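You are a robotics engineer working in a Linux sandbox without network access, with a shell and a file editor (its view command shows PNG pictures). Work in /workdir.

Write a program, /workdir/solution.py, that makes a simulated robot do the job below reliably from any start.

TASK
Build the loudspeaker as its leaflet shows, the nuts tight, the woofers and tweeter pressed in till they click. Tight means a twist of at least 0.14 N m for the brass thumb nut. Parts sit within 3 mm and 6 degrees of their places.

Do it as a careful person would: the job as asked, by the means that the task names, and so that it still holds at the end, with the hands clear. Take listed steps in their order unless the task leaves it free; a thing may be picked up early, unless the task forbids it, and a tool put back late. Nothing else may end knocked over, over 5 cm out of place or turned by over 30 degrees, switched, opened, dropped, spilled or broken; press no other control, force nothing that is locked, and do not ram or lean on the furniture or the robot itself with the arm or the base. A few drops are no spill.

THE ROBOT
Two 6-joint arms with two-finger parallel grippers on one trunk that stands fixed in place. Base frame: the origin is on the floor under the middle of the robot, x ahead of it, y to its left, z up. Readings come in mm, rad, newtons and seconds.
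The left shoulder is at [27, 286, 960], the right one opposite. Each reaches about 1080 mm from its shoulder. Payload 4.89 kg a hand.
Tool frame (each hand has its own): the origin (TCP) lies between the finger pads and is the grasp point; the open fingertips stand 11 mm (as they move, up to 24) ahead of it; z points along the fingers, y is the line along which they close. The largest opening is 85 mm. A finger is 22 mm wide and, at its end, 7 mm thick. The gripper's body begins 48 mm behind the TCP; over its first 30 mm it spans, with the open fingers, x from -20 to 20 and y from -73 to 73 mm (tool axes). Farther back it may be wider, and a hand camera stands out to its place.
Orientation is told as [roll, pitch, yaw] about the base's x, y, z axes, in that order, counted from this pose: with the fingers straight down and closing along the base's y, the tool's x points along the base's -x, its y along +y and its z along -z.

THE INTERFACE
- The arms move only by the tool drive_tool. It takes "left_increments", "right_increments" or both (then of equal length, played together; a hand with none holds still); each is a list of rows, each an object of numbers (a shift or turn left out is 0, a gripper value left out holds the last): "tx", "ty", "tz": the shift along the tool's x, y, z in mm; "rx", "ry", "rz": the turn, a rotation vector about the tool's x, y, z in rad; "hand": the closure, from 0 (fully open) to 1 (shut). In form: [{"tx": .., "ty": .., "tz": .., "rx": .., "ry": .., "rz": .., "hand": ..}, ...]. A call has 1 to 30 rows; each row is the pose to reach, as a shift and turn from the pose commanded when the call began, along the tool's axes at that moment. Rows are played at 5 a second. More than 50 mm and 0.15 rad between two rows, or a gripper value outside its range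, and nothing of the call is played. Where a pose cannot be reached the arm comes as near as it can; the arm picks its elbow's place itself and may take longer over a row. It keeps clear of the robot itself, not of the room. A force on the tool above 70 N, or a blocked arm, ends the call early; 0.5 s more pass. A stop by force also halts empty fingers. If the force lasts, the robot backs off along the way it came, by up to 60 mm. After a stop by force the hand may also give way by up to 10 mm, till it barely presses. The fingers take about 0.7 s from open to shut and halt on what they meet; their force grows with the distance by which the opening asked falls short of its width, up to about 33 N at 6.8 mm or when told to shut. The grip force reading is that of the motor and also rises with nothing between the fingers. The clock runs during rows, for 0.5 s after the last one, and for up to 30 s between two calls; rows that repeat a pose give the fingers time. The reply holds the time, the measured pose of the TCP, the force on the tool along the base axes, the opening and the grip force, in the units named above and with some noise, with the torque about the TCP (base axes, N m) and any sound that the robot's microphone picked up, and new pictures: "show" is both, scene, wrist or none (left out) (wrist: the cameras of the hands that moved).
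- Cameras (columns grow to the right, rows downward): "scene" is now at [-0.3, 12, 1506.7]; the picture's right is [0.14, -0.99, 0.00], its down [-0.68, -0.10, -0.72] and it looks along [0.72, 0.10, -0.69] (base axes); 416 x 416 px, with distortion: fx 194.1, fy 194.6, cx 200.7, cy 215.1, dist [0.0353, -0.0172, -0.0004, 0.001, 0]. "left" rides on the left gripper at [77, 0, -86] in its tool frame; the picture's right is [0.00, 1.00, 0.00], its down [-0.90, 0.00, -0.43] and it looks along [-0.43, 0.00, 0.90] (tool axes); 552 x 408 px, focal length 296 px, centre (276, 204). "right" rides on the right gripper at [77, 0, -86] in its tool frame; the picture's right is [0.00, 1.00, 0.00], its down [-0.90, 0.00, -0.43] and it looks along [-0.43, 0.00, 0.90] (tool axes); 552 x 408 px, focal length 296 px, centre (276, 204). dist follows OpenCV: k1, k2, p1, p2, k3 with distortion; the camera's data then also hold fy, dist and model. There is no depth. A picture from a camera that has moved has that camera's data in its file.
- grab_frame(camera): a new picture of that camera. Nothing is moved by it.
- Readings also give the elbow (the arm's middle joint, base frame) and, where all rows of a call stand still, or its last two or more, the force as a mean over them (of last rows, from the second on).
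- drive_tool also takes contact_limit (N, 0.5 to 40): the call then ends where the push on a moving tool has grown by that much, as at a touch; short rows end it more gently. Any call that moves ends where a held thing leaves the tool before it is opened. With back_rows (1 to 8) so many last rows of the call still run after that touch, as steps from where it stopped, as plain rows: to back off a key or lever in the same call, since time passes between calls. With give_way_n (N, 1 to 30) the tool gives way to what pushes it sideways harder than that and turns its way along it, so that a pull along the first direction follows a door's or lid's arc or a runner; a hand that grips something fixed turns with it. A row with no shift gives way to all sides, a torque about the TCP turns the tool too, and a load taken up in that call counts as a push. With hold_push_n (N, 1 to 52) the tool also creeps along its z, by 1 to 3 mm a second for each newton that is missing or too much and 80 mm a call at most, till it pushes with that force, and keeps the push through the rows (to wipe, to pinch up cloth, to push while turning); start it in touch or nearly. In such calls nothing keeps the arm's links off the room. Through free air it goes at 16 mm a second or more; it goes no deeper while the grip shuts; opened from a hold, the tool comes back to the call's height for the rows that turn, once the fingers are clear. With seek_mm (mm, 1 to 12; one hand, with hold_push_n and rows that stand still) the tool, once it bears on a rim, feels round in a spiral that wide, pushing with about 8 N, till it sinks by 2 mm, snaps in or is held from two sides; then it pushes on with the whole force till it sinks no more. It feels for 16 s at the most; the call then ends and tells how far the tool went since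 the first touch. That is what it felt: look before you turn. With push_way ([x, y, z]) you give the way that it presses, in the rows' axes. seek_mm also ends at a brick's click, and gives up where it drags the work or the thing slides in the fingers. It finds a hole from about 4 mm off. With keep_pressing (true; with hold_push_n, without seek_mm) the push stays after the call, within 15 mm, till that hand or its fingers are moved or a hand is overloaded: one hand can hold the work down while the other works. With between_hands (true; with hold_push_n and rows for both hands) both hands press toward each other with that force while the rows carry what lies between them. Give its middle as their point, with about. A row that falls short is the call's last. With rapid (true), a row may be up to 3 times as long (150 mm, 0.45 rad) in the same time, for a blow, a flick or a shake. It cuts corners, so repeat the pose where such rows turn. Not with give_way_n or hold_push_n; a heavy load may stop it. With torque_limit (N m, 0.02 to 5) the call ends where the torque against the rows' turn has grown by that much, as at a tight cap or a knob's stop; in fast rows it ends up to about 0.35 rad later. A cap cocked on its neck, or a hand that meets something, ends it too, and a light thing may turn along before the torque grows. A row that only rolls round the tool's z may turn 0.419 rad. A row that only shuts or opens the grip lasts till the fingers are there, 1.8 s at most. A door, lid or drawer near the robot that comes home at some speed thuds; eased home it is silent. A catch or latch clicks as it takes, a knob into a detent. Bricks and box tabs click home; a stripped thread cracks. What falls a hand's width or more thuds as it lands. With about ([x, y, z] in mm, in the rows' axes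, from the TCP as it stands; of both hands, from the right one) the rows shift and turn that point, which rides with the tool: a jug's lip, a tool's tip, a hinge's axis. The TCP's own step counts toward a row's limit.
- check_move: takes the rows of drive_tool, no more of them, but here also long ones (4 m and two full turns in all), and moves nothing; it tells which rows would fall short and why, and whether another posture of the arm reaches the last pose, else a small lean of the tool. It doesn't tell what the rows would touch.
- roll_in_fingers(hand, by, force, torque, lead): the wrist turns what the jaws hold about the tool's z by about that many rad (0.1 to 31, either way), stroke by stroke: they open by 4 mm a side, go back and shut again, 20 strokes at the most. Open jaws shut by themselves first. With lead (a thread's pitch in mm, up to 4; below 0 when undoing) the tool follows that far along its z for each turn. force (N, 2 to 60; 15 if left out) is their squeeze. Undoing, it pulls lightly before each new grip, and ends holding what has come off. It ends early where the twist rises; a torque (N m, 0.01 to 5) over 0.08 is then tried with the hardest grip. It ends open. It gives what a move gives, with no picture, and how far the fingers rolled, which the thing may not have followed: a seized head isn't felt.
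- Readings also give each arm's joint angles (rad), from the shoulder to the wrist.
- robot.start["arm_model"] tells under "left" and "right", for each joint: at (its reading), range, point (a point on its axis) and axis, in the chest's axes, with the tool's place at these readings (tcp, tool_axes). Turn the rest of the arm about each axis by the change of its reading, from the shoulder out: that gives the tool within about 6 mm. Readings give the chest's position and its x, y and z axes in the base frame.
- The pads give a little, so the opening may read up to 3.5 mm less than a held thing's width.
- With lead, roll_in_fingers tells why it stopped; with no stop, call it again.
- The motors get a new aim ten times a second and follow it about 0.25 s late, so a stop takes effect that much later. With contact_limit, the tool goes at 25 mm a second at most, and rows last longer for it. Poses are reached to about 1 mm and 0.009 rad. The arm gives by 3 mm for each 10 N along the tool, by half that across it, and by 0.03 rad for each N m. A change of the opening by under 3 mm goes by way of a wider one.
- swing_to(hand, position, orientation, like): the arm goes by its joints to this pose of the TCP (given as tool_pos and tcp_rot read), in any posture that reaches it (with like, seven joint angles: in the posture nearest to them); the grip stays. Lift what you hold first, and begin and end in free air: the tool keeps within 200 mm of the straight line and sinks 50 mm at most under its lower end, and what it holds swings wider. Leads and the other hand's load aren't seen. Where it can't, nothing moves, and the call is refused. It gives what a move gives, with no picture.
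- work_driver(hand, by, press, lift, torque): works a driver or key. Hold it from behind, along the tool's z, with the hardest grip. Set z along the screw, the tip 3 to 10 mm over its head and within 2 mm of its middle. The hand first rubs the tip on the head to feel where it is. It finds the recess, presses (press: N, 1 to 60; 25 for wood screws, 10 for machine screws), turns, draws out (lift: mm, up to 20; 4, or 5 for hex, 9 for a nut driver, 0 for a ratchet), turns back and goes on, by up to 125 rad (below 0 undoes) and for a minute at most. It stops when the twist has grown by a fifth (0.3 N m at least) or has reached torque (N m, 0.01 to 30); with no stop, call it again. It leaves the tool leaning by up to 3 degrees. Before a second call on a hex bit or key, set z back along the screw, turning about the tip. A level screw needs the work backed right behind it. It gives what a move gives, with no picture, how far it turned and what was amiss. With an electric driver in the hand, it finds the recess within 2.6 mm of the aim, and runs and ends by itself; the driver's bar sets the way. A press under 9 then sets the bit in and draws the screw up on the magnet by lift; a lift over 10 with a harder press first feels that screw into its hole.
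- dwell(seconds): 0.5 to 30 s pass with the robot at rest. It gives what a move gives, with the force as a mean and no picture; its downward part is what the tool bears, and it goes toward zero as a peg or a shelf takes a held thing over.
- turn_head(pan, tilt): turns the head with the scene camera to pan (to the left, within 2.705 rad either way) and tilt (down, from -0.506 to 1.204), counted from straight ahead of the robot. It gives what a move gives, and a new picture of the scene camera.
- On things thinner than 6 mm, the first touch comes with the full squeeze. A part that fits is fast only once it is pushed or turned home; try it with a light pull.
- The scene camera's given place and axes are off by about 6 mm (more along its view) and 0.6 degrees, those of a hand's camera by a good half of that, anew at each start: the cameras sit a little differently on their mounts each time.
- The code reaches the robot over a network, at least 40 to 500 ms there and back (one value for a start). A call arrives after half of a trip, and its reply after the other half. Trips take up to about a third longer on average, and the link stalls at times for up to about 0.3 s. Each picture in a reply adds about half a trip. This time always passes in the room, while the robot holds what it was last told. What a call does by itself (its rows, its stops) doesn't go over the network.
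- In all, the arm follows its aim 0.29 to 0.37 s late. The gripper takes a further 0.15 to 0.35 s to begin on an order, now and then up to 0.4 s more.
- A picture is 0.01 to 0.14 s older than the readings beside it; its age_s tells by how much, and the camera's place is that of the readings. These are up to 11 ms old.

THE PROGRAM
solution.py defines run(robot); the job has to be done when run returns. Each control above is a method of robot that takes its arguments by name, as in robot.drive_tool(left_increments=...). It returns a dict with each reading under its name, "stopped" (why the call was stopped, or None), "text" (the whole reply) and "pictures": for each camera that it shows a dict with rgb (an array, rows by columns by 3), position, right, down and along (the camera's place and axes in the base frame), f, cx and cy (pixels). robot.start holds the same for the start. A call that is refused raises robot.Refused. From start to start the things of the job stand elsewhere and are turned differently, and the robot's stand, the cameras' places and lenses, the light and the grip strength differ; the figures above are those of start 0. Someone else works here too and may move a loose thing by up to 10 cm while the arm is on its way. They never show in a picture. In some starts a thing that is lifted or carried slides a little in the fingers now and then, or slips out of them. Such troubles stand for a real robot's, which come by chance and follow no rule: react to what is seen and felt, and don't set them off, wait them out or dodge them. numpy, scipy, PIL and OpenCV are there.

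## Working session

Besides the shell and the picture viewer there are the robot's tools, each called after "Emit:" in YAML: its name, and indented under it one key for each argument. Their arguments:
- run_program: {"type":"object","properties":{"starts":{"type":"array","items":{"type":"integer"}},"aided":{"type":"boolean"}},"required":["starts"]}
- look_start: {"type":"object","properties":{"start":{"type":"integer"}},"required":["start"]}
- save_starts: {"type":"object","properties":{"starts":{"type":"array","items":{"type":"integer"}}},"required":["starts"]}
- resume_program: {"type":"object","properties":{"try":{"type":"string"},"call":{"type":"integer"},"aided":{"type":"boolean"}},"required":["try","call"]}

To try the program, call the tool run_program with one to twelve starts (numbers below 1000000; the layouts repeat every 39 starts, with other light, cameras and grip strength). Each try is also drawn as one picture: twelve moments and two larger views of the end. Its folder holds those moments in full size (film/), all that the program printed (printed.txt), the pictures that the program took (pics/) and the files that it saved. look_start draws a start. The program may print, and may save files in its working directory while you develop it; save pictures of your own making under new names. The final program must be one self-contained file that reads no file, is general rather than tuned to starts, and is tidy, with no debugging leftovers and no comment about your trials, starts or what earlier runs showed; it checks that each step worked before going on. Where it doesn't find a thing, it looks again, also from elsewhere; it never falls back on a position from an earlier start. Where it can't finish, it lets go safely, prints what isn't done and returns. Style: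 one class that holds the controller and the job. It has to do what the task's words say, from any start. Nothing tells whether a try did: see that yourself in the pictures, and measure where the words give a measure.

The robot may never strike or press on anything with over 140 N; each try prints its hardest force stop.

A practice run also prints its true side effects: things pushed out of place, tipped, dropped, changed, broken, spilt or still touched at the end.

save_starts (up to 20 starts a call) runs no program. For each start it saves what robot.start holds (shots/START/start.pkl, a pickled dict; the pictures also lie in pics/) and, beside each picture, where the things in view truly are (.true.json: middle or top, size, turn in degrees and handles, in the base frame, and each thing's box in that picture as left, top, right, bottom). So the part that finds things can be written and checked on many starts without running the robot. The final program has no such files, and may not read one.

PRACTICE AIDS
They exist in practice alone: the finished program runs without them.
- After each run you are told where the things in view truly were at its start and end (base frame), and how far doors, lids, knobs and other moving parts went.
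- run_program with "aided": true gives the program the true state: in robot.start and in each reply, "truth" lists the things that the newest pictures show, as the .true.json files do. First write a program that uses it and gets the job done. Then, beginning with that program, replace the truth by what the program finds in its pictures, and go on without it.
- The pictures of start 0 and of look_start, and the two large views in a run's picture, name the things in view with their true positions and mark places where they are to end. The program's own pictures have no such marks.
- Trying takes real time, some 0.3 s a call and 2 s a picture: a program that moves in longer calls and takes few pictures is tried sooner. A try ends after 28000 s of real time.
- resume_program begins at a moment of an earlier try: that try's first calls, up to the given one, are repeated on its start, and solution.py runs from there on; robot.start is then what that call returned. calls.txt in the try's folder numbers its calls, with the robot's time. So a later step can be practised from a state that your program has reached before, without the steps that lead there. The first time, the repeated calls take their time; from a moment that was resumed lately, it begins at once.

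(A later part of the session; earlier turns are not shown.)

Emit:
run_program:
  starts: [40,42,43,55,72,73,77,39,45,65,69,49]
  aided: true

```text
start 40: the program ran to its end; ended at 151 s after 68 calls; force stops 0; side effects: none; picture: runs/014_start40/film.png
truly, at the start (base frame, mm): speaker cabinet middle [868.0, 73.0, 788.0], turned -91.0 degrees; cabinet brace middle [684.0, 445.0, 778.0], turned -1.0 degrees; cabinet brace middle [682.0, 305.0, 778.0], turned -1.0 degrees; crossover board middle [952.0, -176.0, 760.0], turned 74.0 degrees; damping pad middle [762.0, 434.0, 758.0], turned -91.0 degrees; damping pad middle [752.0, 275.0, 758.0], turned 127.0 degrees; front baffle middle [883.0, 373.0, 764.0], turned -91.0 degrees; woofer middle [751.0, 107.0, 758.0], turned -69.0 degrees; woofer middle [685.0, -326.0, 766.0], turned 98.0 degrees; tweeter middle [862.0, -367.0, 761.0], turned 54.0 degrees; brass thumb nut middle [635.0, -239.0, 746.0], turned -138.0 degrees; brass thumb nut middle [890.0, -84.0, 751.0], turned 170.0 degrees; brass thumb nut middle [641.0, 30.0, 746.0], turned 63.0 degrees; brass thumb nut middle [755.0, -8.0, 746.0], turned 63.0 degrees; speaker panel board middle [813.0, 373.0, 750.0], turned -91.0 degrees; speaker parts board middle [828.0, -234.0, 744.0], turned -93.0 degrees
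truly, at the end (base frame, mm): speaker cabinet middle [868.0, 73.0, 788.0], turned -91.0 degrees; cabinet brace middle [684.0, 445.0, 778.0], turned -1.0 degrees; cabinet brace middle [682.0, 305.0, 778.0], turned -1.0 degrees; crossover board middle [952.0, -176.0, 760.0], turned 74.0 degrees; damping pad middle [762.0, 434.0, 758.0], turned -91.0 degrees; damping pad middle [752.0, 275.0, 758.0], turned 127.0 degrees; front baffle middle [883.0, 373.0, 764.0], turned -91.0 degrees; woofer middle [751.0, 107.0, 758.0], turned -69.0 degrees; brass thumb nut middle [890.0, -84.0, 751.0], turned 170.0 degrees; brass thumb nut middle [641.0, 30.0, 746.0], turned 63.0 degrees; brass thumb nut middle [755.0, -8.0, 746.0], turned 63.0 degrees; speaker parts board middle [828.0, -234.0, 744.0], turned -93.0 degrees; speaker leaflet middle [1140.0, -18.0, 873.0], turned -91.0 degrees

start 42: the program ran to its end; ended at 144 s after 68 calls; force stops 0; side effects: none; picture: runs/014_start42/film.png
truly, at the start (base frame, mm): speaker cabinet middle [654.0, 544.0, 788.0], turned -88.0 degrees; cabinet brace middle [262.0, 718.0, 778.0], turned 40.0 degrees; cabinet brace middle [352.0, 611.0, 778.0], turned 40.0 degrees; crossover board middle [795.0, 387.0, 760.0], turned -54.0 degrees; damping pad middle [443.0, 643.0, 758.0], turned -18.0 degrees; damping pad middle [234.0, 811.0, 754.0], turned -49.0 degrees; front baffle middle [461.0, 792.0, 764.0], turned -50.0 degrees; woofer middle [855.0, 482.0, 766.0], turned 1.0 degrees; woofer middle [938.0, 241.0, 766.0], turned 169.0 degrees; tweeter middle [893.0, 73.0, 753.0], turned 146.0 degrees; brass thumb nut middle [779.0, 159.0, 754.0], turned 70.0 degrees; brass thumb nut middle [951.0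, 504.0, 746.0], turned -169.0 degrees; brass thumb nut middle [559.0, 318.0, 746.0], turned -173.0 degrees; brass thumb nut middle [721.0, 295.0, 754.0], turned 75.0 degrees; speaker panel board middle [407.0, 748.0, 750.0], turned -50.0 degrees
truly, at the end (base frame, mm): speaker cabinet middle [654.0, 544.0, 788.0], turned -88.0 degrees; cabinet brace middle [352.0, 611.0, 778.0], turned 40.0 degrees; crossover board middle [795.0, 387.0, 760.0], turned -54.0 degrees; damping pad middle [443.0, 643.0, 758.0], turned -18.0 degrees; front baffle middle [461.0, 792.0, 764.0], turned -50.0 degrees; woofer middle [855.0, 482.0, 766.0], turned 1.0 degrees; woofer middle [938.0, 241.0, 766.0], turned 169.0 degrees; tweeter middle [893.0, 73.0, 753.0], turned 146.0 degrees; brass thumb nut middle [951.0, 504.0, 746.0], turned -169.0 degrees; speaker panel board middle [407.0, 748.0, 750.0], turned -50.0 degrees; speaker parts board middle [841.0, 313.0, 744.0], turned -45.0 degrees; speaker leaflet middle [852.0, 758.0, 873.0], turned -41.0 degrees

start 43: the program ran to its end; ended at 147 s after 68 calls; force stops 0; side effects: none; picture: runs/014_start43/film.png
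truly, at the start (base frame, mm): speaker cabinet middle [866.0, 67.0, 788.0], turned -88.0 degrees; cabinet brace middle [690.0, 457.0, 778.0], turned 6.0 degrees; cabinet brace middle [704.0, 318.0, 778.0], turned 6.0 degrees; crossover board middle [939.0, -165.0, 760.0], turned -54.0 degrees; damping pad middle [744.0, 462.0, 758.0], turned -78.0 degrees; damping pad middle [992.0, 432.0, 755.0], turned -2.0 degrees; front baffle middle [896.0, 408.0, 764.0], turned -84.0 degrees; woofer middle [693.0, 155.0, 758.0], turned -99.0 degrees; woofer middle [680.0, -92.0, 766.0], turned 132.0 degrees; tweeter middle [713.0, -409.0, 753.0], turned -108.0 degrees; brass thumb nut middle [782.0, -150.0, 754.0], turned 55.0 degrees; brass thumb nut middle [847.0, -131.0, 754.0], turned -58.0 degrees; brass thumb nut middle [925.0, -399.0, 746.0], turned -88.0 degrees; brass thumb nut middle [653.0, -206.0, 749.0], turned -103.0 degrees; speaker parts board middle [816.0, -223.0, 744.0], turned -89.0 degrees
truly, at the end (base frame, mm): speaker cabinet middle [866.0, 67.0, 788.0], turned -88.0 degrees; cabinet brace middle [690.0, 457.0, 778.0], turned 6.0 degrees; cabinet brace middle [704.0, 318.0, 778.0], turned 6.0 degrees; crossover board middle [939.0, -165.0, 760.0], turned -54.0 degrees; damping pad middle [744.0, 462.0, 758.0], turned -78.0 degrees; damping pad middle [992.0, 432.0, 755.0], turned -2.0 degrees; front baffle middle [896.0, 408.0, 764.0], turned -84.0 degrees; woofer middle [693.0, 155.0, 758.0], turned -99.0 degrees; woofer middle [680.0, -92.0, 766.0], turned 132.0 degrees; tweeter middle [713.0, -409.0, 753.0], turned -108.0 degrees; brass thumb nut middle [782.0, -150.0, 754.0], turned 55.0 degrees; brass thumb nut middle [847.0, -131.0,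 754.0], turned -58.0 degrees; brass thumb nut middle [653.0, -206.0, 749.0], turned -103.0 degrees; speaker parts board middle [816.0, -223.0, 744.0], turned -89.0 degrees

start 55: the program ran to its end; ended at 128 s after 64 calls; force stops 0; side effects: none; picture: runs/014_start55/film.png
truly, at the start (base frame, mm): speaker cabinet middle [801.0, -27.0, 788.0], turned -91.0 degrees; cabinet brace middle [656.0, 358.0, 778.0], turned -3.0 degrees; cabinet brace middle [649.0, 218.0, 778.0], turned -3.0 degrees; crossover board middle [910.0, -50.0, 752.0], turned -176.0 degrees; damping pad middle [704.0, 329.0, 758.0], turned -169.0 degrees; damping pad middle [672.0, -28.0, 750.0], turned 98.0 degrees; front baffle middle [852.0, 277.0, 764.0], turned -93.0 degrees; woofer middle [714.0, -216.0, 766.0], turned 73.0 degrees; woofer middle [907.0, -342.0, 766.0], turned -164.0 degrees; tweeter middle [653.0, -488.0, 757.0], turned 114.0 degrees; brass thumb nut middle [706.0, 65.0, 746.0], turned -81.0 degrees; brass thumb nut middle [703.0, -134.0, 746.0], turned -131.0 degrees; brass thumb nut middle [809.0, -360.0, 754.0], turned 24.0 degrees; brass thumb nut middle [619.0, -313.0, 754.0], turned -24.0 degrees; speaker parts board middle [766.0, -323.0, 744.0], turned -90.0 degrees; speaker panel board middle [782.0, 281.0, 750.0], turned -93.0 degrees
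truly, at the end (base frame, mm): speaker cabinet middle [801.0, -27.0, 788.0], turned -91.0 degrees; cabinet brace middle [656.0, 358.0, 778.0], turned -3.0 degrees; cabinet brace middle [649.0, 218.0, 778.0], turned -3.0 degrees; damping pad middle [704.0, 329.0, 758.0], turned -169.0 degrees; damping pad middle [672.0, -28.0, 750.0], turned 98.0 degrees; front baffle middle [852.0, 277.0, 764.0], turned -93.0 degrees; woofer middle [714.0, -216.0, 766.0], turned 73.0 degrees; woofer middle [907.0, -342.0, 766.0], turned -164.0 degrees; tweeter middle [653.0, -488.0, 757.0], turned 114.0 degrees; brass thumb nut middle [706.0, 65.0, 746.0], turned -81.0 degrees; brass thumb nut middle [619.0, -313.0, 754.0], turned -24.0 degrees; speaker parts board middle [766.0, -323.0, 744.0], turned -90.0 degrees

start 72: the program ran to its end; ended at 133 s after 64 calls; force stops 0; side effects: none; picture: runs/014_start72/film.png
truly, at the start (base frame, mm): speaker cabinet middle [789.0, 67.0, 788.0], turned -88.0 degrees; cabinet brace middle [642.0, 451.0, 778.0], turned -7.0 degrees; cabinet brace middle [624.0, 312.0, 778.0], turned -7.0 degrees; crossover board middle [661.0, 65.0, 752.0], turned 89.0 degrees; damping pad middle [669.0, 145.0, 750.0], turned 147.0 degrees; damping pad middle [680.0, 533.0, 755.0], turned 172.0 degrees; front baffle middle [831.0, 356.0, 764.0], turned -97.0 degrees; woofer middle [791.0, -386.0, 763.0], turned 116.0 degrees; woofer middle [788.0, -203.0, 766.0], turned -110.0 degrees; tweeter middle [896.0, -86.0, 761.0], turned -33.0 degrees; brass thumb nut middle [599.0, -310.0, 754.0], turned -67.0 degrees; brass thumb nut middle [767.0, -285.0, 754.0], turned 4.0 degrees; brass thumb nut middle [704.0, -300.0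, 754.0], turned 161.0 degrees; brass thumb nut middle [860.0, -259.0, 754.0], turned -145.0 degrees; speaker panel board middle [761.0, 365.0, 750.0], turned -97.0 degrees; speaker parts board middle [754.0, -216.0, 744.0], turned -91.0 degrees
truly, at the end (base frame, mm): speaker cabinet middle [789.0, 67.0, 788.0], turned -88.0 degrees; cabinet brace middle [642.0, 451.0, 778.0], turned -7.0 degrees; cabinet brace middle [624.0, 312.0, 778.0], turned -7.0 degrees; crossover board middle [661.0, 65.0, 752.0], turned 89.0 degrees; damping pad middle [669.0, 145.0, 750.0], turned 147.0 degrees; damping pad middle [680.0, 533.0, 755.0], turned 172.0 degrees; front baffle middle [831.0, 356.0, 764.0], turned -97.0 degrees; woofer middle [791.0, -386.0, 763.0], turned 116.0 degrees; woofer middle [788.0, -203.0, 766.0], turned -110.0 degrees; tweeter middle [896.0, -86.0, 761.0], turned -33.0 degrees; brass thumb nut middle [599.0, -310.0, 754.0], turned -67.0 degrees; brass thumb nut middle [767.0, -285.0, 754.0], turned 4.0 degrees; brass thumb nut middle [704.0, -300.0, 754.0], turned 161.0 degrees; speaker parts board middle [754.0, -216.0, 744.0], turned -91.0 degrees

start 73: the program ran to its end; ended at 173 s after 72 calls; force stops 0; side effects: none; picture: runs/014_start73/film.png
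truly, at the start (base frame, mm): speaker cabinet middle [846.0, 72.0, 788.0], turned -90.0 degrees; cabinet brace middle [704.0, 457.0, 778.0], turned -5.0 degrees; cabinet brace middle [691.0, 318.0, 778.0], turned -5.0 degrees; crossover board middle [701.0, -12.0, 752.0], turned -19.0 degrees; damping pad middle [684.0, 147.0, 750.0], turned -60.0 degrees; damping pad middle [780.0, 284.0, 758.0], turned 149.0 degrees; front baffle middle [897.0, 370.0, 764.0], turned -95.0 degrees; woofer middle [909.0, -202.0, 766.0], turned -108.0 degrees; woofer middle [637.0, -160.0, 763.0], turned -151.0 degrees; tweeter middle [839.0, -326.0, 761.0], turned 95.0 degrees; brass thumb nut middle [730.0, -443.0, 746.0], turned -82.0 degrees; brass thumb nut middle [631.0, -18.0, 746.0], turned -6.0 degrees; brass thumb nut middle [994.0, -158.0, 746.0], turned -178.0 degrees; speaker parts board middle [829.0, -226.0, 744.0], turned -88.0 degrees
truly, at the end (base frame, mm): speaker cabinet middle [846.0, 72.0, 788.0], turned -90.0 degrees; cabinet brace middle [704.0, 457.0, 778.0], turned -5.0 degrees; cabinet brace middle [691.0, 318.0, 778.0], turned -5.0 degrees; crossover board middle [701.0, -12.0, 752.0], turned -19.0 degrees; damping pad middle [684.0, 147.0, 750.0], turned -60.0 degrees; damping pad middle [780.0, 284.0, 758.0], turned 149.0 degrees; front baffle middle [897.0, 370.0, 764.0], turned -95.0 degrees; woofer middle [909.0, -202.0, 766.0], turned -108.0 degrees; woofer middle [637.0, -160.0, 763.0], turned -151.0 degrees; tweeter middle [839.0, -326.0, 761.0], turned 95.0 degrees; brass thumb nut middle [994.0, -158.0, 746.0], turned -178.0 degrees; speaker parts board middle [829.0, -226.0, 744.0], turned -88.0 degrees; speaker leaflet middle [1136.0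, 92.0, 873.0], turned -83.0 degrees

start 77: the program ran to its end; ended at 141 s after 68 calls; force stops 0; side effects: none; picture: runs/014_start77/film.png
truly, at the start (base frame, mm): speaker cabinet middle [808.0, 113.0, 788.0], turned -91.0 degrees; cabinet brace middle [651.0, 533.0, 778.0], turned -5.0 degrees; cabinet brace middle [640.0, 393.0, 778.0], turned -5.0 degrees; crossover board middle [822.0, -187.0, 760.0], turned -94.0 degrees; damping pad middle [714.0, 360.0, 758.0], turned 83.0 degrees; damping pad middle [658.0, 155.0, 750.0], turned 168.0 degrees; front baffle middle [845.0, 446.0, 764.0], turned -95.0 degrees; woofer middle [712.0, -78.0, 766.0], turned -40.0 degrees; woofer middle [667.0, -234.0, 766.0], turned 159.0 degrees; tweeter middle [799.0, -284.0, 761.0], turned 86.0 degrees; brass thumb nut middle [601.0, -87.0, 748.0], turned -25.0 degrees; brass thumb nut middle [741.0, -396.0, 746.0], turned 91.0 degrees; brass thumb nut middle [604.0, -163.0, 750.0], turned -93.0 degrees; brass thumb nut middle [873.0, -81.0, 754.0], turned -144.0 degrees; speaker parts board middle [767.0, -186.0, 744.0], turned -89.0 degrees
truly, at the end (base frame, mm): speaker cabinet middle [808.0, 113.0, 788.0], turned -91.0 degrees; cabinet brace middle [651.0, 533.0, 778.0], turned -5.0 degrees; cabinet brace middle [640.0, 393.0, 778.0], turned -5.0 degrees; crossover board middle [822.0, -187.0, 760.0], turned -94.0 degrees; damping pad middle [714.0, 360.0, 758.0], turned 83.0 degrees; damping pad middle [658.0, 155.0, 750.0], turned 168.0 degrees; front baffle middle [845.0, 446.0, 764.0], turned -95.0 degrees; woofer middle [712.0, -78.0, 766.0], turned -40.0 degrees; woofer middle [667.0, -234.0, 766.0], turned 159.0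 degrees; tweeter middle [799.0, -284.0, 761.0], turned 86.0 degrees; brass thumb nut middle [601.0, -87.0, 748.0], turned -25.0 degrees; brass thumb nut middle [604.0, -163.0, 750.0], turned -93.0 degrees; speaker parts board middle [767.0, -186.0, 744.0], turned -89.0 degrees

start 39: the program ran to its end; ended at 144 s after 72 calls; force stops 0; side effects: none; picture: runs/014_start39/film.png
truly, at the start (base frame, mm): speaker cabinet middle [925.0, 128.0, 788.0], turned -82.0 degrees; cabinet brace middle [738.0, 545.0, 778.0], turned -5.0 degrees; cabinet brace middle [725.0, 406.0, 778.0], turned -5.0 degrees; crossover board middle [922.0, -376.0, 752.0], turned 92.0 degrees; damping pad middle [804.0, 504.0, 758.0], turned 106.0 degrees; damping pad middle [787.0, 352.0, 758.0], turned -106.0 degrees; front baffle middle [931.0, 457.0, 764.0], turned -95.0 degrees; woofer middle [869.0, -229.0, 766.0], turned 84.0 degrees; woofer middle [697.0, -54.0, 763.0], turned -97.0 degrees; tweeter middle [788.0, -376.0, 753.0], turned -111.0 degrees; brass thumb nut middle [819.0, 9.0, 746.0], turned -73.0 degrees; brass thumb nut middle [752.0, 102.0, 746.0], turned 170.0 degrees; brass thumb nut middle [1071.0, -162.0, 746.0], turned 26.0 degrees; brass thumb nut middle [942.0, -290.0, 754.0], turned 45.0 degrees
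truly, at the end (base frame, mm): speaker cabinet middle [925.0, 128.0, 788.0], turned -82.0 degrees; cabinet brace middle [738.0, 545.0, 778.0], turned -5.0 degrees; cabinet brace middle [725.0, 406.0, 778.0], turned -5.0 degrees; crossover board middle [922.0, -376.0, 752.0], turned 92.0 degrees; damping pad middle [804.0, 504.0, 758.0], turned 106.0 degrees; damping pad middle [787.0, 352.0, 758.0], turned -106.0 degrees; front baffle middle [931.0, 457.0, 764.0], turned -95.0 degrees; woofer middle [869.0, -229.0, 766.0], turned 84.0 degrees; woofer middle [697.0, -54.0, 763.0], turned -97.0 degrees; brass thumb nut middle [819.0, 9.0, 746.0], turned -73.0 degrees; brass thumb nut middle [752.0, 102.0, 746.0], turned 170.0 degrees; brass thumb nut middle [1071.0, -162.0, 746.0], turned 26.0 degrees; speaker parts board middle [866.0, -173.0, 744.0], turned -90.0 degrees

start 45: the program ran to its end; ended at 145 s after 68 calls; force stops 0; side effects: none; picture: runs/014_start45/film.png
truly, at the start (base frame, mm): speaker cabinet middle [786.0, -10.0, 788.0], turned -172.0 degrees; cabinet brace middle [695.0, 360.0, 778.0], turned -2.0 degrees; cabinet brace middle [692.0, 220.0, 778.0], turned -2.0 degrees; crossover board middle [966.0, 47.0, 752.0], turned -165.0 degrees; damping pad middle [763.0, 293.0, 758.0], turned -153.0 degrees; damping pad middle [687.0, 125.0, 754.0], turned 26.0 degrees; front baffle middle [893.0, 285.0, 764.0], turned -92.0 degrees; woofer middle [786.0, -259.0, 766.0], turned -111.0 degrees; woofer middle [919.0, -197.0, 766.0], turned 94.0 degrees; tweeter middle [878.0, -411.0, 761.0], turned -73.0 degrees; brass thumb nut middle [737.0, -123.0, 746.0], turned 113.0 degrees; brass thumb nut middle [712.0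, -213.0, 754.0], turned -68.0 degrees; brass thumb nut middle [965.0, -373.0, 754.0], turned -48.0 degrees; brass thumb nut middle [869.0, -287.0, 754.0], turned -133.0 degrees; speaker parts board middle [834.0, -316.0, 744.0], turned -92.0 degrees; speaker panel board middle [823.0, 287.0, 750.0], turned -92.0 degrees
truly, at the end (base frame, mm): speaker cabinet middle [786.0, -10.0, 788.0], turned -172.0 degrees; cabinet brace middle [695.0, 360.0, 778.0], turned -2.0 degrees; cabinet brace middle [692.0, 220.0, 778.0], turned -2.0 degrees; crossover board middle [966.0, 47.0, 752.0], turned -165.0 degrees; damping pad middle [763.0, 293.0, 758.0], turned -153.0 degrees; damping pad middle [687.0, 125.0, 754.0], turned 26.0 degrees; front baffle middle [893.0, 285.0, 764.0], turned -92.0 degrees; woofer middle [786.0, -259.0, 766.0], turned -111.0 degrees; woofer middle [919.0, -197.0, 766.0], turned 94.0 degrees; tweeter middle [878.0, -411.0, 761.0], turned -73.0 degrees; brass thumb nut middle [737.0, -123.0, 746.0], turned 113.0 degrees; brass thumb nut middle [965.0, -373.0, 754.0], turned -48.0 degrees; brass thumb nut middle [869.0, -287.0, 754.0], turned -133.0 degrees; speaker parts board middle [834.0, -316.0, 744.0], turned -92.0 degrees

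start 65: the program ran to its end; ended at 138 s after 64 calls; force stops 0; side effects: none; picture: runs/014_start65/film.png
truly, at the start (base frame, mm): speaker cabinet middle [821.0, 119.0, 788.0], turned -99.0 degrees; cabinet brace middle [631.0, 492.0, 778.0], turned 2.0 degrees; cabinet brace middle [636.0, 352.0, 778.0], turned 2.0 degrees; crossover board middle [926.0, -176.0, 759.0], turned -171.0 degrees; damping pad middle [643.0, 126.0, 750.0], turned 122.0 degrees; damping pad middle [655.0, 261.0, 755.0], turned -11.0 degrees; front baffle middle [833.0, 428.0, 764.0], turned -88.0 degrees; woofer middle [632.0, -158.0, 766.0], turned 47.0 degrees; woofer middle [790.0, -135.0, 766.0], turned 178.0 degrees; tweeter middle [765.0, -287.0, 761.0], turned -123.0 degrees; brass thumb nut middle [807.0, -72.0, 754.0], turned -67.0 degrees; brass thumb nut middle [880.0, -244.0, 754.0], turned -13.0 degrees; brass thumb nut middle [852.0, -163.0, 754.0], turned 178.0 degrees; brass thumb nut middle [587.0, -245.0, 746.0], turned -56.0 degrees; speaker parts board middle [766.0, -173.0, 744.0], turned -90.0 degrees; speaker panel board middle [763.0, 426.0, 750.0], turned -88.0 degrees
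truly, at the end (base frame, mm): speaker cabinet middle [821.0, 119.0, 788.0], turned -99.0 degrees; cabinet brace middle [631.0, 492.0, 778.0], turned 2.0 degrees; cabinet brace middle [636.0, 352.0, 778.0], turned 2.0 degrees; crossover board middle [926.0, -176.0, 759.0], turned -171.0 degrees; damping pad middle [643.0, 126.0, 750.0], turned 122.0 degrees; damping pad middle [655.0, 261.0, 755.0], turned -11.0 degrees; front baffle middle [833.0, 428.0, 764.0], turned -88.0 degrees; woofer middle [632.0, -158.0, 766.0], turned 47.0 degrees; woofer middle [790.0, -135.0, 766.0], turned 178.0 degrees; tweeter middle [765.0, -287.0, 761.0], turned -123.0 degrees; brass thumb nut middle [807.0, -72.0, 754.0], turned -67.0 degrees; brass thumb nut middle [852.0, -163.0, 754.0], turned 178.0 degrees; brass thumb nut middle [587.0, -245.0, 746.0], turned -56.0 degrees; speaker parts board middle [766.0, -173.0, 744.0], turned -90.0 degrees; speaker leaflet middle [1092.0, 190.0, 873.0], turned -84.0 degrees

start 69: the program ran to its end; ended at 163 s after 68 calls; force stops 0; side effects: none; picture: runs/014_start69/film.png
truly, at the start (base frame, mm): speaker cabinet middle [712.0, 149.0, 788.0], turned 175.0 degrees; cabinet brace middle [636.0, 487.0, 778.0], turned 0.0 degrees; cabinet brace middle [636.0, 347.0, 778.0], turned 0.0 degrees; crossover board middle [606.0, -133.0, 758.0], turned 176.0 degrees; damping pad middle [694.0, 608.0, 750.0], turned -92.0 degrees; damping pad middle [895.0, 227.0, 750.0], turned 117.0 degrees; front baffle middle [836.0, 417.0, 764.0], turned -90.0 degrees; woofer middle [845.0, -227.0, 766.0], turned -92.0 degrees; woofer middle [852.0, -55.0, 766.0], turned -119.0 degrees; tweeter middle [840.0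, -349.0, 753.0], turned -77.0 degrees; brass thumb nut middle [634.0, 29.0, 746.0], turned 82.0 degrees; brass thumb nut middle [626.0, -317.0, 751.0], turned -174.0 degrees; brass thumb nut middle [777.0, -149.0, 754.0], turned -53.0 degrees; brass thumb nut middle [689.0, -224.0, 754.0], turned 116.0 degrees; speaker panel board middle [766.0, 417.0, 750.0], turned -90.0 degrees; speaker parts board middle [770.0, -166.0, 744.0], turned -89.0 degrees
truly, at the end (base frame, mm): speaker cabinet middle [712.0, 149.0, 788.0], turned 175.0 degrees; cabinet brace middle [636.0, 487.0, 778.0], turned 0.0 degrees; cabinet brace middle [636.0, 347.0, 778.0], turned 0.0 degrees; crossover board middle [606.0, -133.0, 758.0], turned 176.0 degrees; damping pad middle [694.0, 608.0, 750.0], turned -92.0 degrees; damping pad middle [895.0, 227.0, 750.0], turned 117.0 degrees; front baffle middle [836.0, 417.0, 764.0], turned -90.0 degrees; woofer middle [845.0, -227.0, 766.0], turned -92.0 degrees; woofer middle [852.0, -55.0, 766.0], turned -119.0 degrees; tweeter middle [840.0, -349.0, 753.0], turned -77.0 degrees; brass thumb nut middle [634.0, 29.0, 746.0], turned 82.0 degrees; brass thumb nut middle [626.0, -317.0, 751.0], turned -174.0 degrees; brass thumb nut middle [689.0, -224.0, 754.0], turned 116.0 degrees; speaker parts board middle [770.0, -166.0, 744.0], turned -89.0 degrees

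start 49: the program ran to its end; ended at 136 s after 64 calls; force stops 0; side effects: none; picture: runs/014_start49/film.png
truly, at the start (base frame, mm): speaker cabinet middle [898.0, 11.0, 788.0], turned 30.0 degrees; cabinet brace middle [754.0, 383.0, 778.0], turned -1.0 degrees; cabinet brace middle [751.0, 243.0, 778.0], turned -1.0 degrees; crossover board middle [894.0, -333.0, 760.0], turned -116.0 degrees; damping pad middle [833.0, 456.0, 756.0], turned -47.0 degrees; damping pad middle [820.0, 271.0, 758.0], turned -109.0 degrees; front baffle middle [953.0, 309.0, 764.0], turned -91.0 degrees; woofer middle [744.0, -319.0, 766.0], turned 126.0 degrees; woofer middle [917.0, -189.0, 766.0], turned 41.0 degrees; tweeter middle [922.0, -459.0, 753.0], turned -143.0 degrees; brass thumb nut middle [709.0, -69.0, 746.0], turned -137.0 degrees; brass thumb nut middle [799.0, -395.0, 754.0], turned 31.0 degrees; brass thumb nut middle [722.0, 60.0, 746.0], turned -85.0 degrees; brass thumb nut middle [746.0, -133.0, 746.0], turned 122.0 degrees; speaker parts board middle [868.0, -305.0, 744.0], turned -88.0 degrees; speaker panel board middle [883.0, 311.0, 750.0], turned -91.0 degrees
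truly, at the end (base frame, mm): speaker cabinet middle [898.0, 11.0, 788.0], turned 30.0 degrees; cabinet brace middle [754.0, 383.0, 778.0], turned -1.0 degrees; cabinet brace middle [751.0, 243.0, 778.0], turned -1.0 degrees; crossover board middle [894.0, -333.0, 760.0], turned -116.0 degrees; damping pad middle [833.0, 456.0, 756.0], turned -47.0 degrees; damping pad middle [820.0, 271.0, 758.0], turned -109.0 degrees; front baffle middle [953.0, 309.0, 764.0], turned -91.0 degrees; woofer middle [744.0, -319.0, 766.0], turned 126.0 degrees; woofer middle [917.0, -189.0, 766.0], turned 41.0 degrees; brass thumb nut middle [709.0, -69.0, 746.0], turned -137.0 degrees; brass thumb nut middle [722.0, 60.0, 746.0], turned -85.0 degrees; brass thumb nut middle [746.0, -133.0, 746.0], turned 122.0 degrees; speaker parts board middle [868.0, -305.0, 744.0], turned -88.0 degrees; speaker panel board middle [883.0, 311.0, 750.0], turned -91.0 degrees
```

```bash
cd /workdir; ls; cat src/a_geometry.py; cat dev/collect.py; cat dev/mont.py; ls runs | tail -20
```

```text
dev
pics
runs
shots
solution.py
src
start0
v
"""Builds the loudspeaker of the leaflet: crossover, pads, braces, baffle, thumb nuts, drivers.

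Lengths are in mm, angles in rad, forces in N. A pose is a pair (position, rotation matrix).
"""
import itertools
import math
from types import SimpleNamespace

import cv2
import numpy as np
from scipy.spatial.transform import Rotation

HANDS = ("left", "right")
UP = np.array([0.0, 0.0, 1.0])
FINGERS_DOWN = np.diag([-1.0, 1.0, -1.0])
CAMERA_AT = np.array([77.0, 0.0, -86.0])
CAMERA_LEAN = 0.444
ARM_SPAN = 817.0
ROLL_RANGE = 2.95


# ---------------------------------------------------------------- geometry

def norm(v):
    return float(np.linalg.norm(v))


def unit(v):
    return np.asarray(v, float) / max(norm(v), 1e-12)


def wrap(angle, period=2 * math.pi):
    return (angle + period / 2) % period - period / 2


def turn(vector):
    """Rotation matrix of a rotation vector."""
    return cv2.Rodrigues(np.asarray(vector, float))[0]


def turn_vector(rot):
    return Rotation.from_matrix(rot).as_rotvec()


def spin(yaw):
    c, s = math.cos(yaw), math.sin(yaw)
    return np.array([[c, -s, 0.0], [s, c, 0.0], [0.0, 0.0, 1.0]])


def flat_pose(x, y, z, yaw=0.0):
    return np.array([x, y, z], float), spin(yaw)


def compose(a, b):
    return a[0] + a[1] @ b[0], a[1] @ b[1]


def inverse(a):
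    return -a[1].T @ a[0], a[1].T


def shifted(pose, by):
    return pose[0] + by, pose[1]


def to_world(pose, points):
    return np.asarray(points, float) @ pose[1].T + pose[0]


def to_local(pose, points):
    return (np.asarray(points, float) - pose[0]) @ pose[1]


def tilt_of(rot):
    """Angle between a frame's z and the vertical."""
    return math.acos(min(1.0, max(-1.0, rot[2, 2])))


def yaw_and_tilt(rot):
    """Splits a rotation into a yaw, followed by a tilt given as a level rotation vector."""
    axis = np.array([-rot[1, 2], rot[0, 2], 0.0])
    tilt = (unit(axis) if norm(axis) > 1e-9 else np.array([1.0, 0.0, 0.0])) * tilt_of(rot)
    level = turn(-tilt) @ rot
    return math.atan2(level[1, 0], level[0, 0]), tilt


def yaw_of(rot):
    return yaw_and_tilt(rot)[0]


# ---------------------------------------------------------------- arm and gripper

def shoulder(hand):
    return np.array([60.0, 420.0 if hand == "left" else -420.0, 960.0])


def arm_state(hand, pose):
    """For a tool pose: the reach to spare, the wrist's roll and the arm's azimuth."""
    side = 1.0 if hand == "left" else -1.0
    x_axis, z_axis = pose[1][:, 0], pose[1][:, 2]
    wrist = pose[0] - 242.0 * z_axis - shoulder(hand)
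    radius = max(math.hypot(wrist[0], wrist[1]), 135.0)
    azimuth = math.atan2(wrist[1], wrist[0]) + side * math.asin(134.0 / radius)
    across = np.array([-math.sin(azimuth), math.cos(azimuth), 0.0])
    ahead = unit([-z_axis[2] * across[1], z_axis[2] * across[0], z_axis[0] * across[1] - z_axis[1] * across[0]])
    span = norm(wrist - 100.0 * ahead + side * 134.0 * across)
    roll = math.atan2(-pose[1][:, 1] @ ahead, -x_axis @ ahead)
    return min(ARM_SPAN - span, span - 220.0, radius - 250.0), roll, azimuth


def reachable(hand, pose, spare=6.0):
    reach, roll, _ = arm_state(hand, pose)
    return reach > spare and abs(roll) < ROLL_RANGE


def tip_length(width):
    """How far the fingertips stand ahead of the TCP at an opening."""
    return float(np.interp(width, [0, 21, 42.5, 53, 64.4, 75, 85], [23.9, 24.0, 22.0, 20.2, 17.7, 14.6, 10.7]))


def viewing_pose(target, distance, heading, lean):
    """Tool pose whose camera looks at target, along heading, leaning by lean from straight down."""
    rot = spin(heading) @ turn([0.0, CAMERA_LEAN - lean, 0.0]) @ FINGERS_DOWN
    along = spin(heading) @ np.array([math.sin(lean), 0.0, -math.cos(lean)])
    return np.asarray(target, float) - distance * along - rot @ CAMERA_AT, rot


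def route(hand, start, goal, step):
    """Poses from start to goal on a straight line, rolling the way that the wrist allows."""
    yaw0, tilt0 = yaw_and_tilt(start[1] @ FINGERS_DOWN)
    yaw1, tilt1 = yaw_and_tilt(goal[1] @ FINGERS_DOWN)
    swing = sum(arm_state(hand, goal)[1:]) - sum(arm_state(hand, start)[1:])
    swing += wrap(yaw1 - yaw0 - swing)
    count = max(1, math.ceil(norm(goal[0] - start[0]) / step), math.ceil(math.hypot(swing, norm(tilt1 - tilt0)) / 0.125))
    return [(start[0] + k * (goal[0] - start[0]),
             turn(tilt0 + k * (tilt1 - tilt0)) @ spin(yaw0 + k * swing) @ FINGERS_DOWN)
            for k in np.arange(1, count + 1) / count]
import pickle
class C:
    def __init__(s,robot):
        s.robot=robot; s.state=dict(robot.start); s.pics=[]; s.truth={}
    def tool(s,h):
        return np.array(s.state[h+'_tool_pos'],float), Rotation.from_euler('xyz',s.state[h+'_tcp_rot']).as_matrix()@FINGERS_DOWN
    def move(s,h,goal):
        poses=route(h,s.tool(h),goal,45); poses+=[poses[-1]]
        while poses:
            ch,poses=poses[:24],poses[24:]; inv=inverse(s.tool(h)); rows=[]
            for q in ch:
                t,R=compose(inv,q); rows.append(dict(zip(('tx','ty','tz','rx','ry','rz'),map(float,[*t,*turn_vector(R)]))))
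            s.state.update(s.robot.drive_tool(**{h+'_increments':rows}))
    def snap(s,h,tag):
        r=s.robot.grab_frame(camera=h); pic=dict(r['pictures'][h]); pic['tag']=tag; pic['hand']=h; pic['truth']=r['truth']
        pic['rd']={k:v for k,v in s.state.items() if k not in('pictures','truth','text')}; s.pics.append(pic)
        for t in r['truth']:
            L=s.truth.setdefault(t['name'],[])
            if not any(norm(np.array(t['centre'])-u['centre'])<8 for u in L): L.append(t)
    def look(s,h,target,dist,heading,lean,tag):
        opts=[(abs(dh)+2*abs(l-lean)+(d-dist)/150,viewing_pose(target,d,heading+dh,l)) for dh in np.arange(-1.5,1.51,.15) for l in np.arange(0.,1.01,.1) for d in (dist,dist+40,dist+80)]
        opts=[o for o in opts if reachable(h,o[1],10) and o[1][0][2]>868]
        if not opts: return
        goal=min(opts,key=lambda o:o[0])[1]
        o=HANDS[h=='left']
        if norm(s.tool(o)[0]-PARK[o][0])>20: s.move(o,PARK[o])
        s.move(h,goal); s.snap(h,tag)
PARK={'left':(np.array([400,470,1100.]),FINGERS_DOWN),'right':(np.array([400,-470,1100.]),FINGERS_DOWN)}
def best(p): return min(HANDS,key=lambda h:norm((p-shoulder(h))[:2]))
def out(h,p): d=p-shoulder(h); return math.atan2(d[1],d[0])
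def run(robot):
    c=C(robot); pan=robot.start['head pan, tilt'][0]; W=spin(pan)
    for u,v in [(680,-140),(680,-420),(900,-420),(900,-140),(680,140),(680,420),(900,420),(900,140)]:
        p=W@[u,v,740.]; h=best(W@[800,v,740.]) if abs(pan)>0.3 else HANDS[v<0]
        if u<800: c.look(h,p,390,pan,0.3,'survey')
        else: c.look(h,p,380,out(h,p)+(2.6 if v>0 else -2.6),0.1,'survey')
    c.pics[0]['pan']=pan
    todo=[]
    for n in('front baffle','speaker cabinet'):
        for t in c.truth.get(n,[])[:1]:
            p=np.array(t['centre'],float)
            for h in HANDS[:1] if n=='front baffle' else HANDS:
                for dh,l in((0,.45),(1.7,.25),(-1.7,.25)): todo.append((h,n,p,260,dh,l))
    for n in('crossover board','damping pad','woofer','tweeter','brass thumb nut'):
        for k,t in enumerate(c.truth.get(n,[])):
            if k>0 and t['tilt']==0 and n!='damping pad' and t['centre'][0]<950: continue
            p=np.array(t['centre'],float)
            for dh,l in((0,.45),(1.6,.45)): todo.append((best(p),n,p,230,dh,l))
    for h,n,p,d,dh,l in sorted(todo,key=lambda t:t[0]): c.look(h,p,d,out(h,p)+dh,l,(n,tuple(p)))
    pickle.dump(c.pics,open('data.pkl','wb'))
import sys,cv2,numpy as np
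def mont(files,cols,out,scale=1.0,crop=None,labels=None):
    ims=[]
    for i,f in enumerate(files):
        im=cv2.imread(f) if isinstance(f,str) else f
        if crop: im=im[crop[1]:crop[3],crop[0]:crop[2]]
        im=cv2.resize(im,None,fx=scale,fy=scale,interpolation=cv2.INTER_CUBIC)
        if labels: cv2.putText(im,str(labels[i]),(3,14),0,0.5,(0,255,255),1)
        ims.append(im)
    h=max(i.shape[0] for i in ims); w=max(i.shape[1] for i in ims)
    rows=(len(ims)+cols-1)//cols
    M=np.zeros((rows*h,cols*w,3),np.uint8)
    for k,i in enumerate(ims):
        M[(k//cols)*h:(k//cols)*h+i.shape[0],(k%cols)*w:(k%cols)*w+i.shape[1]]=i
    cv2.imwrite(out,M)
006_start36
007_start36
008_start21
009_start21
010_start21
011_start21
012_start21
013_start21
014_start39
014_start40
014_start42
014_start43
014_start45
014_start49
014_start55
014_start65
014_start69
014_start72
014_start73
014_start77
```

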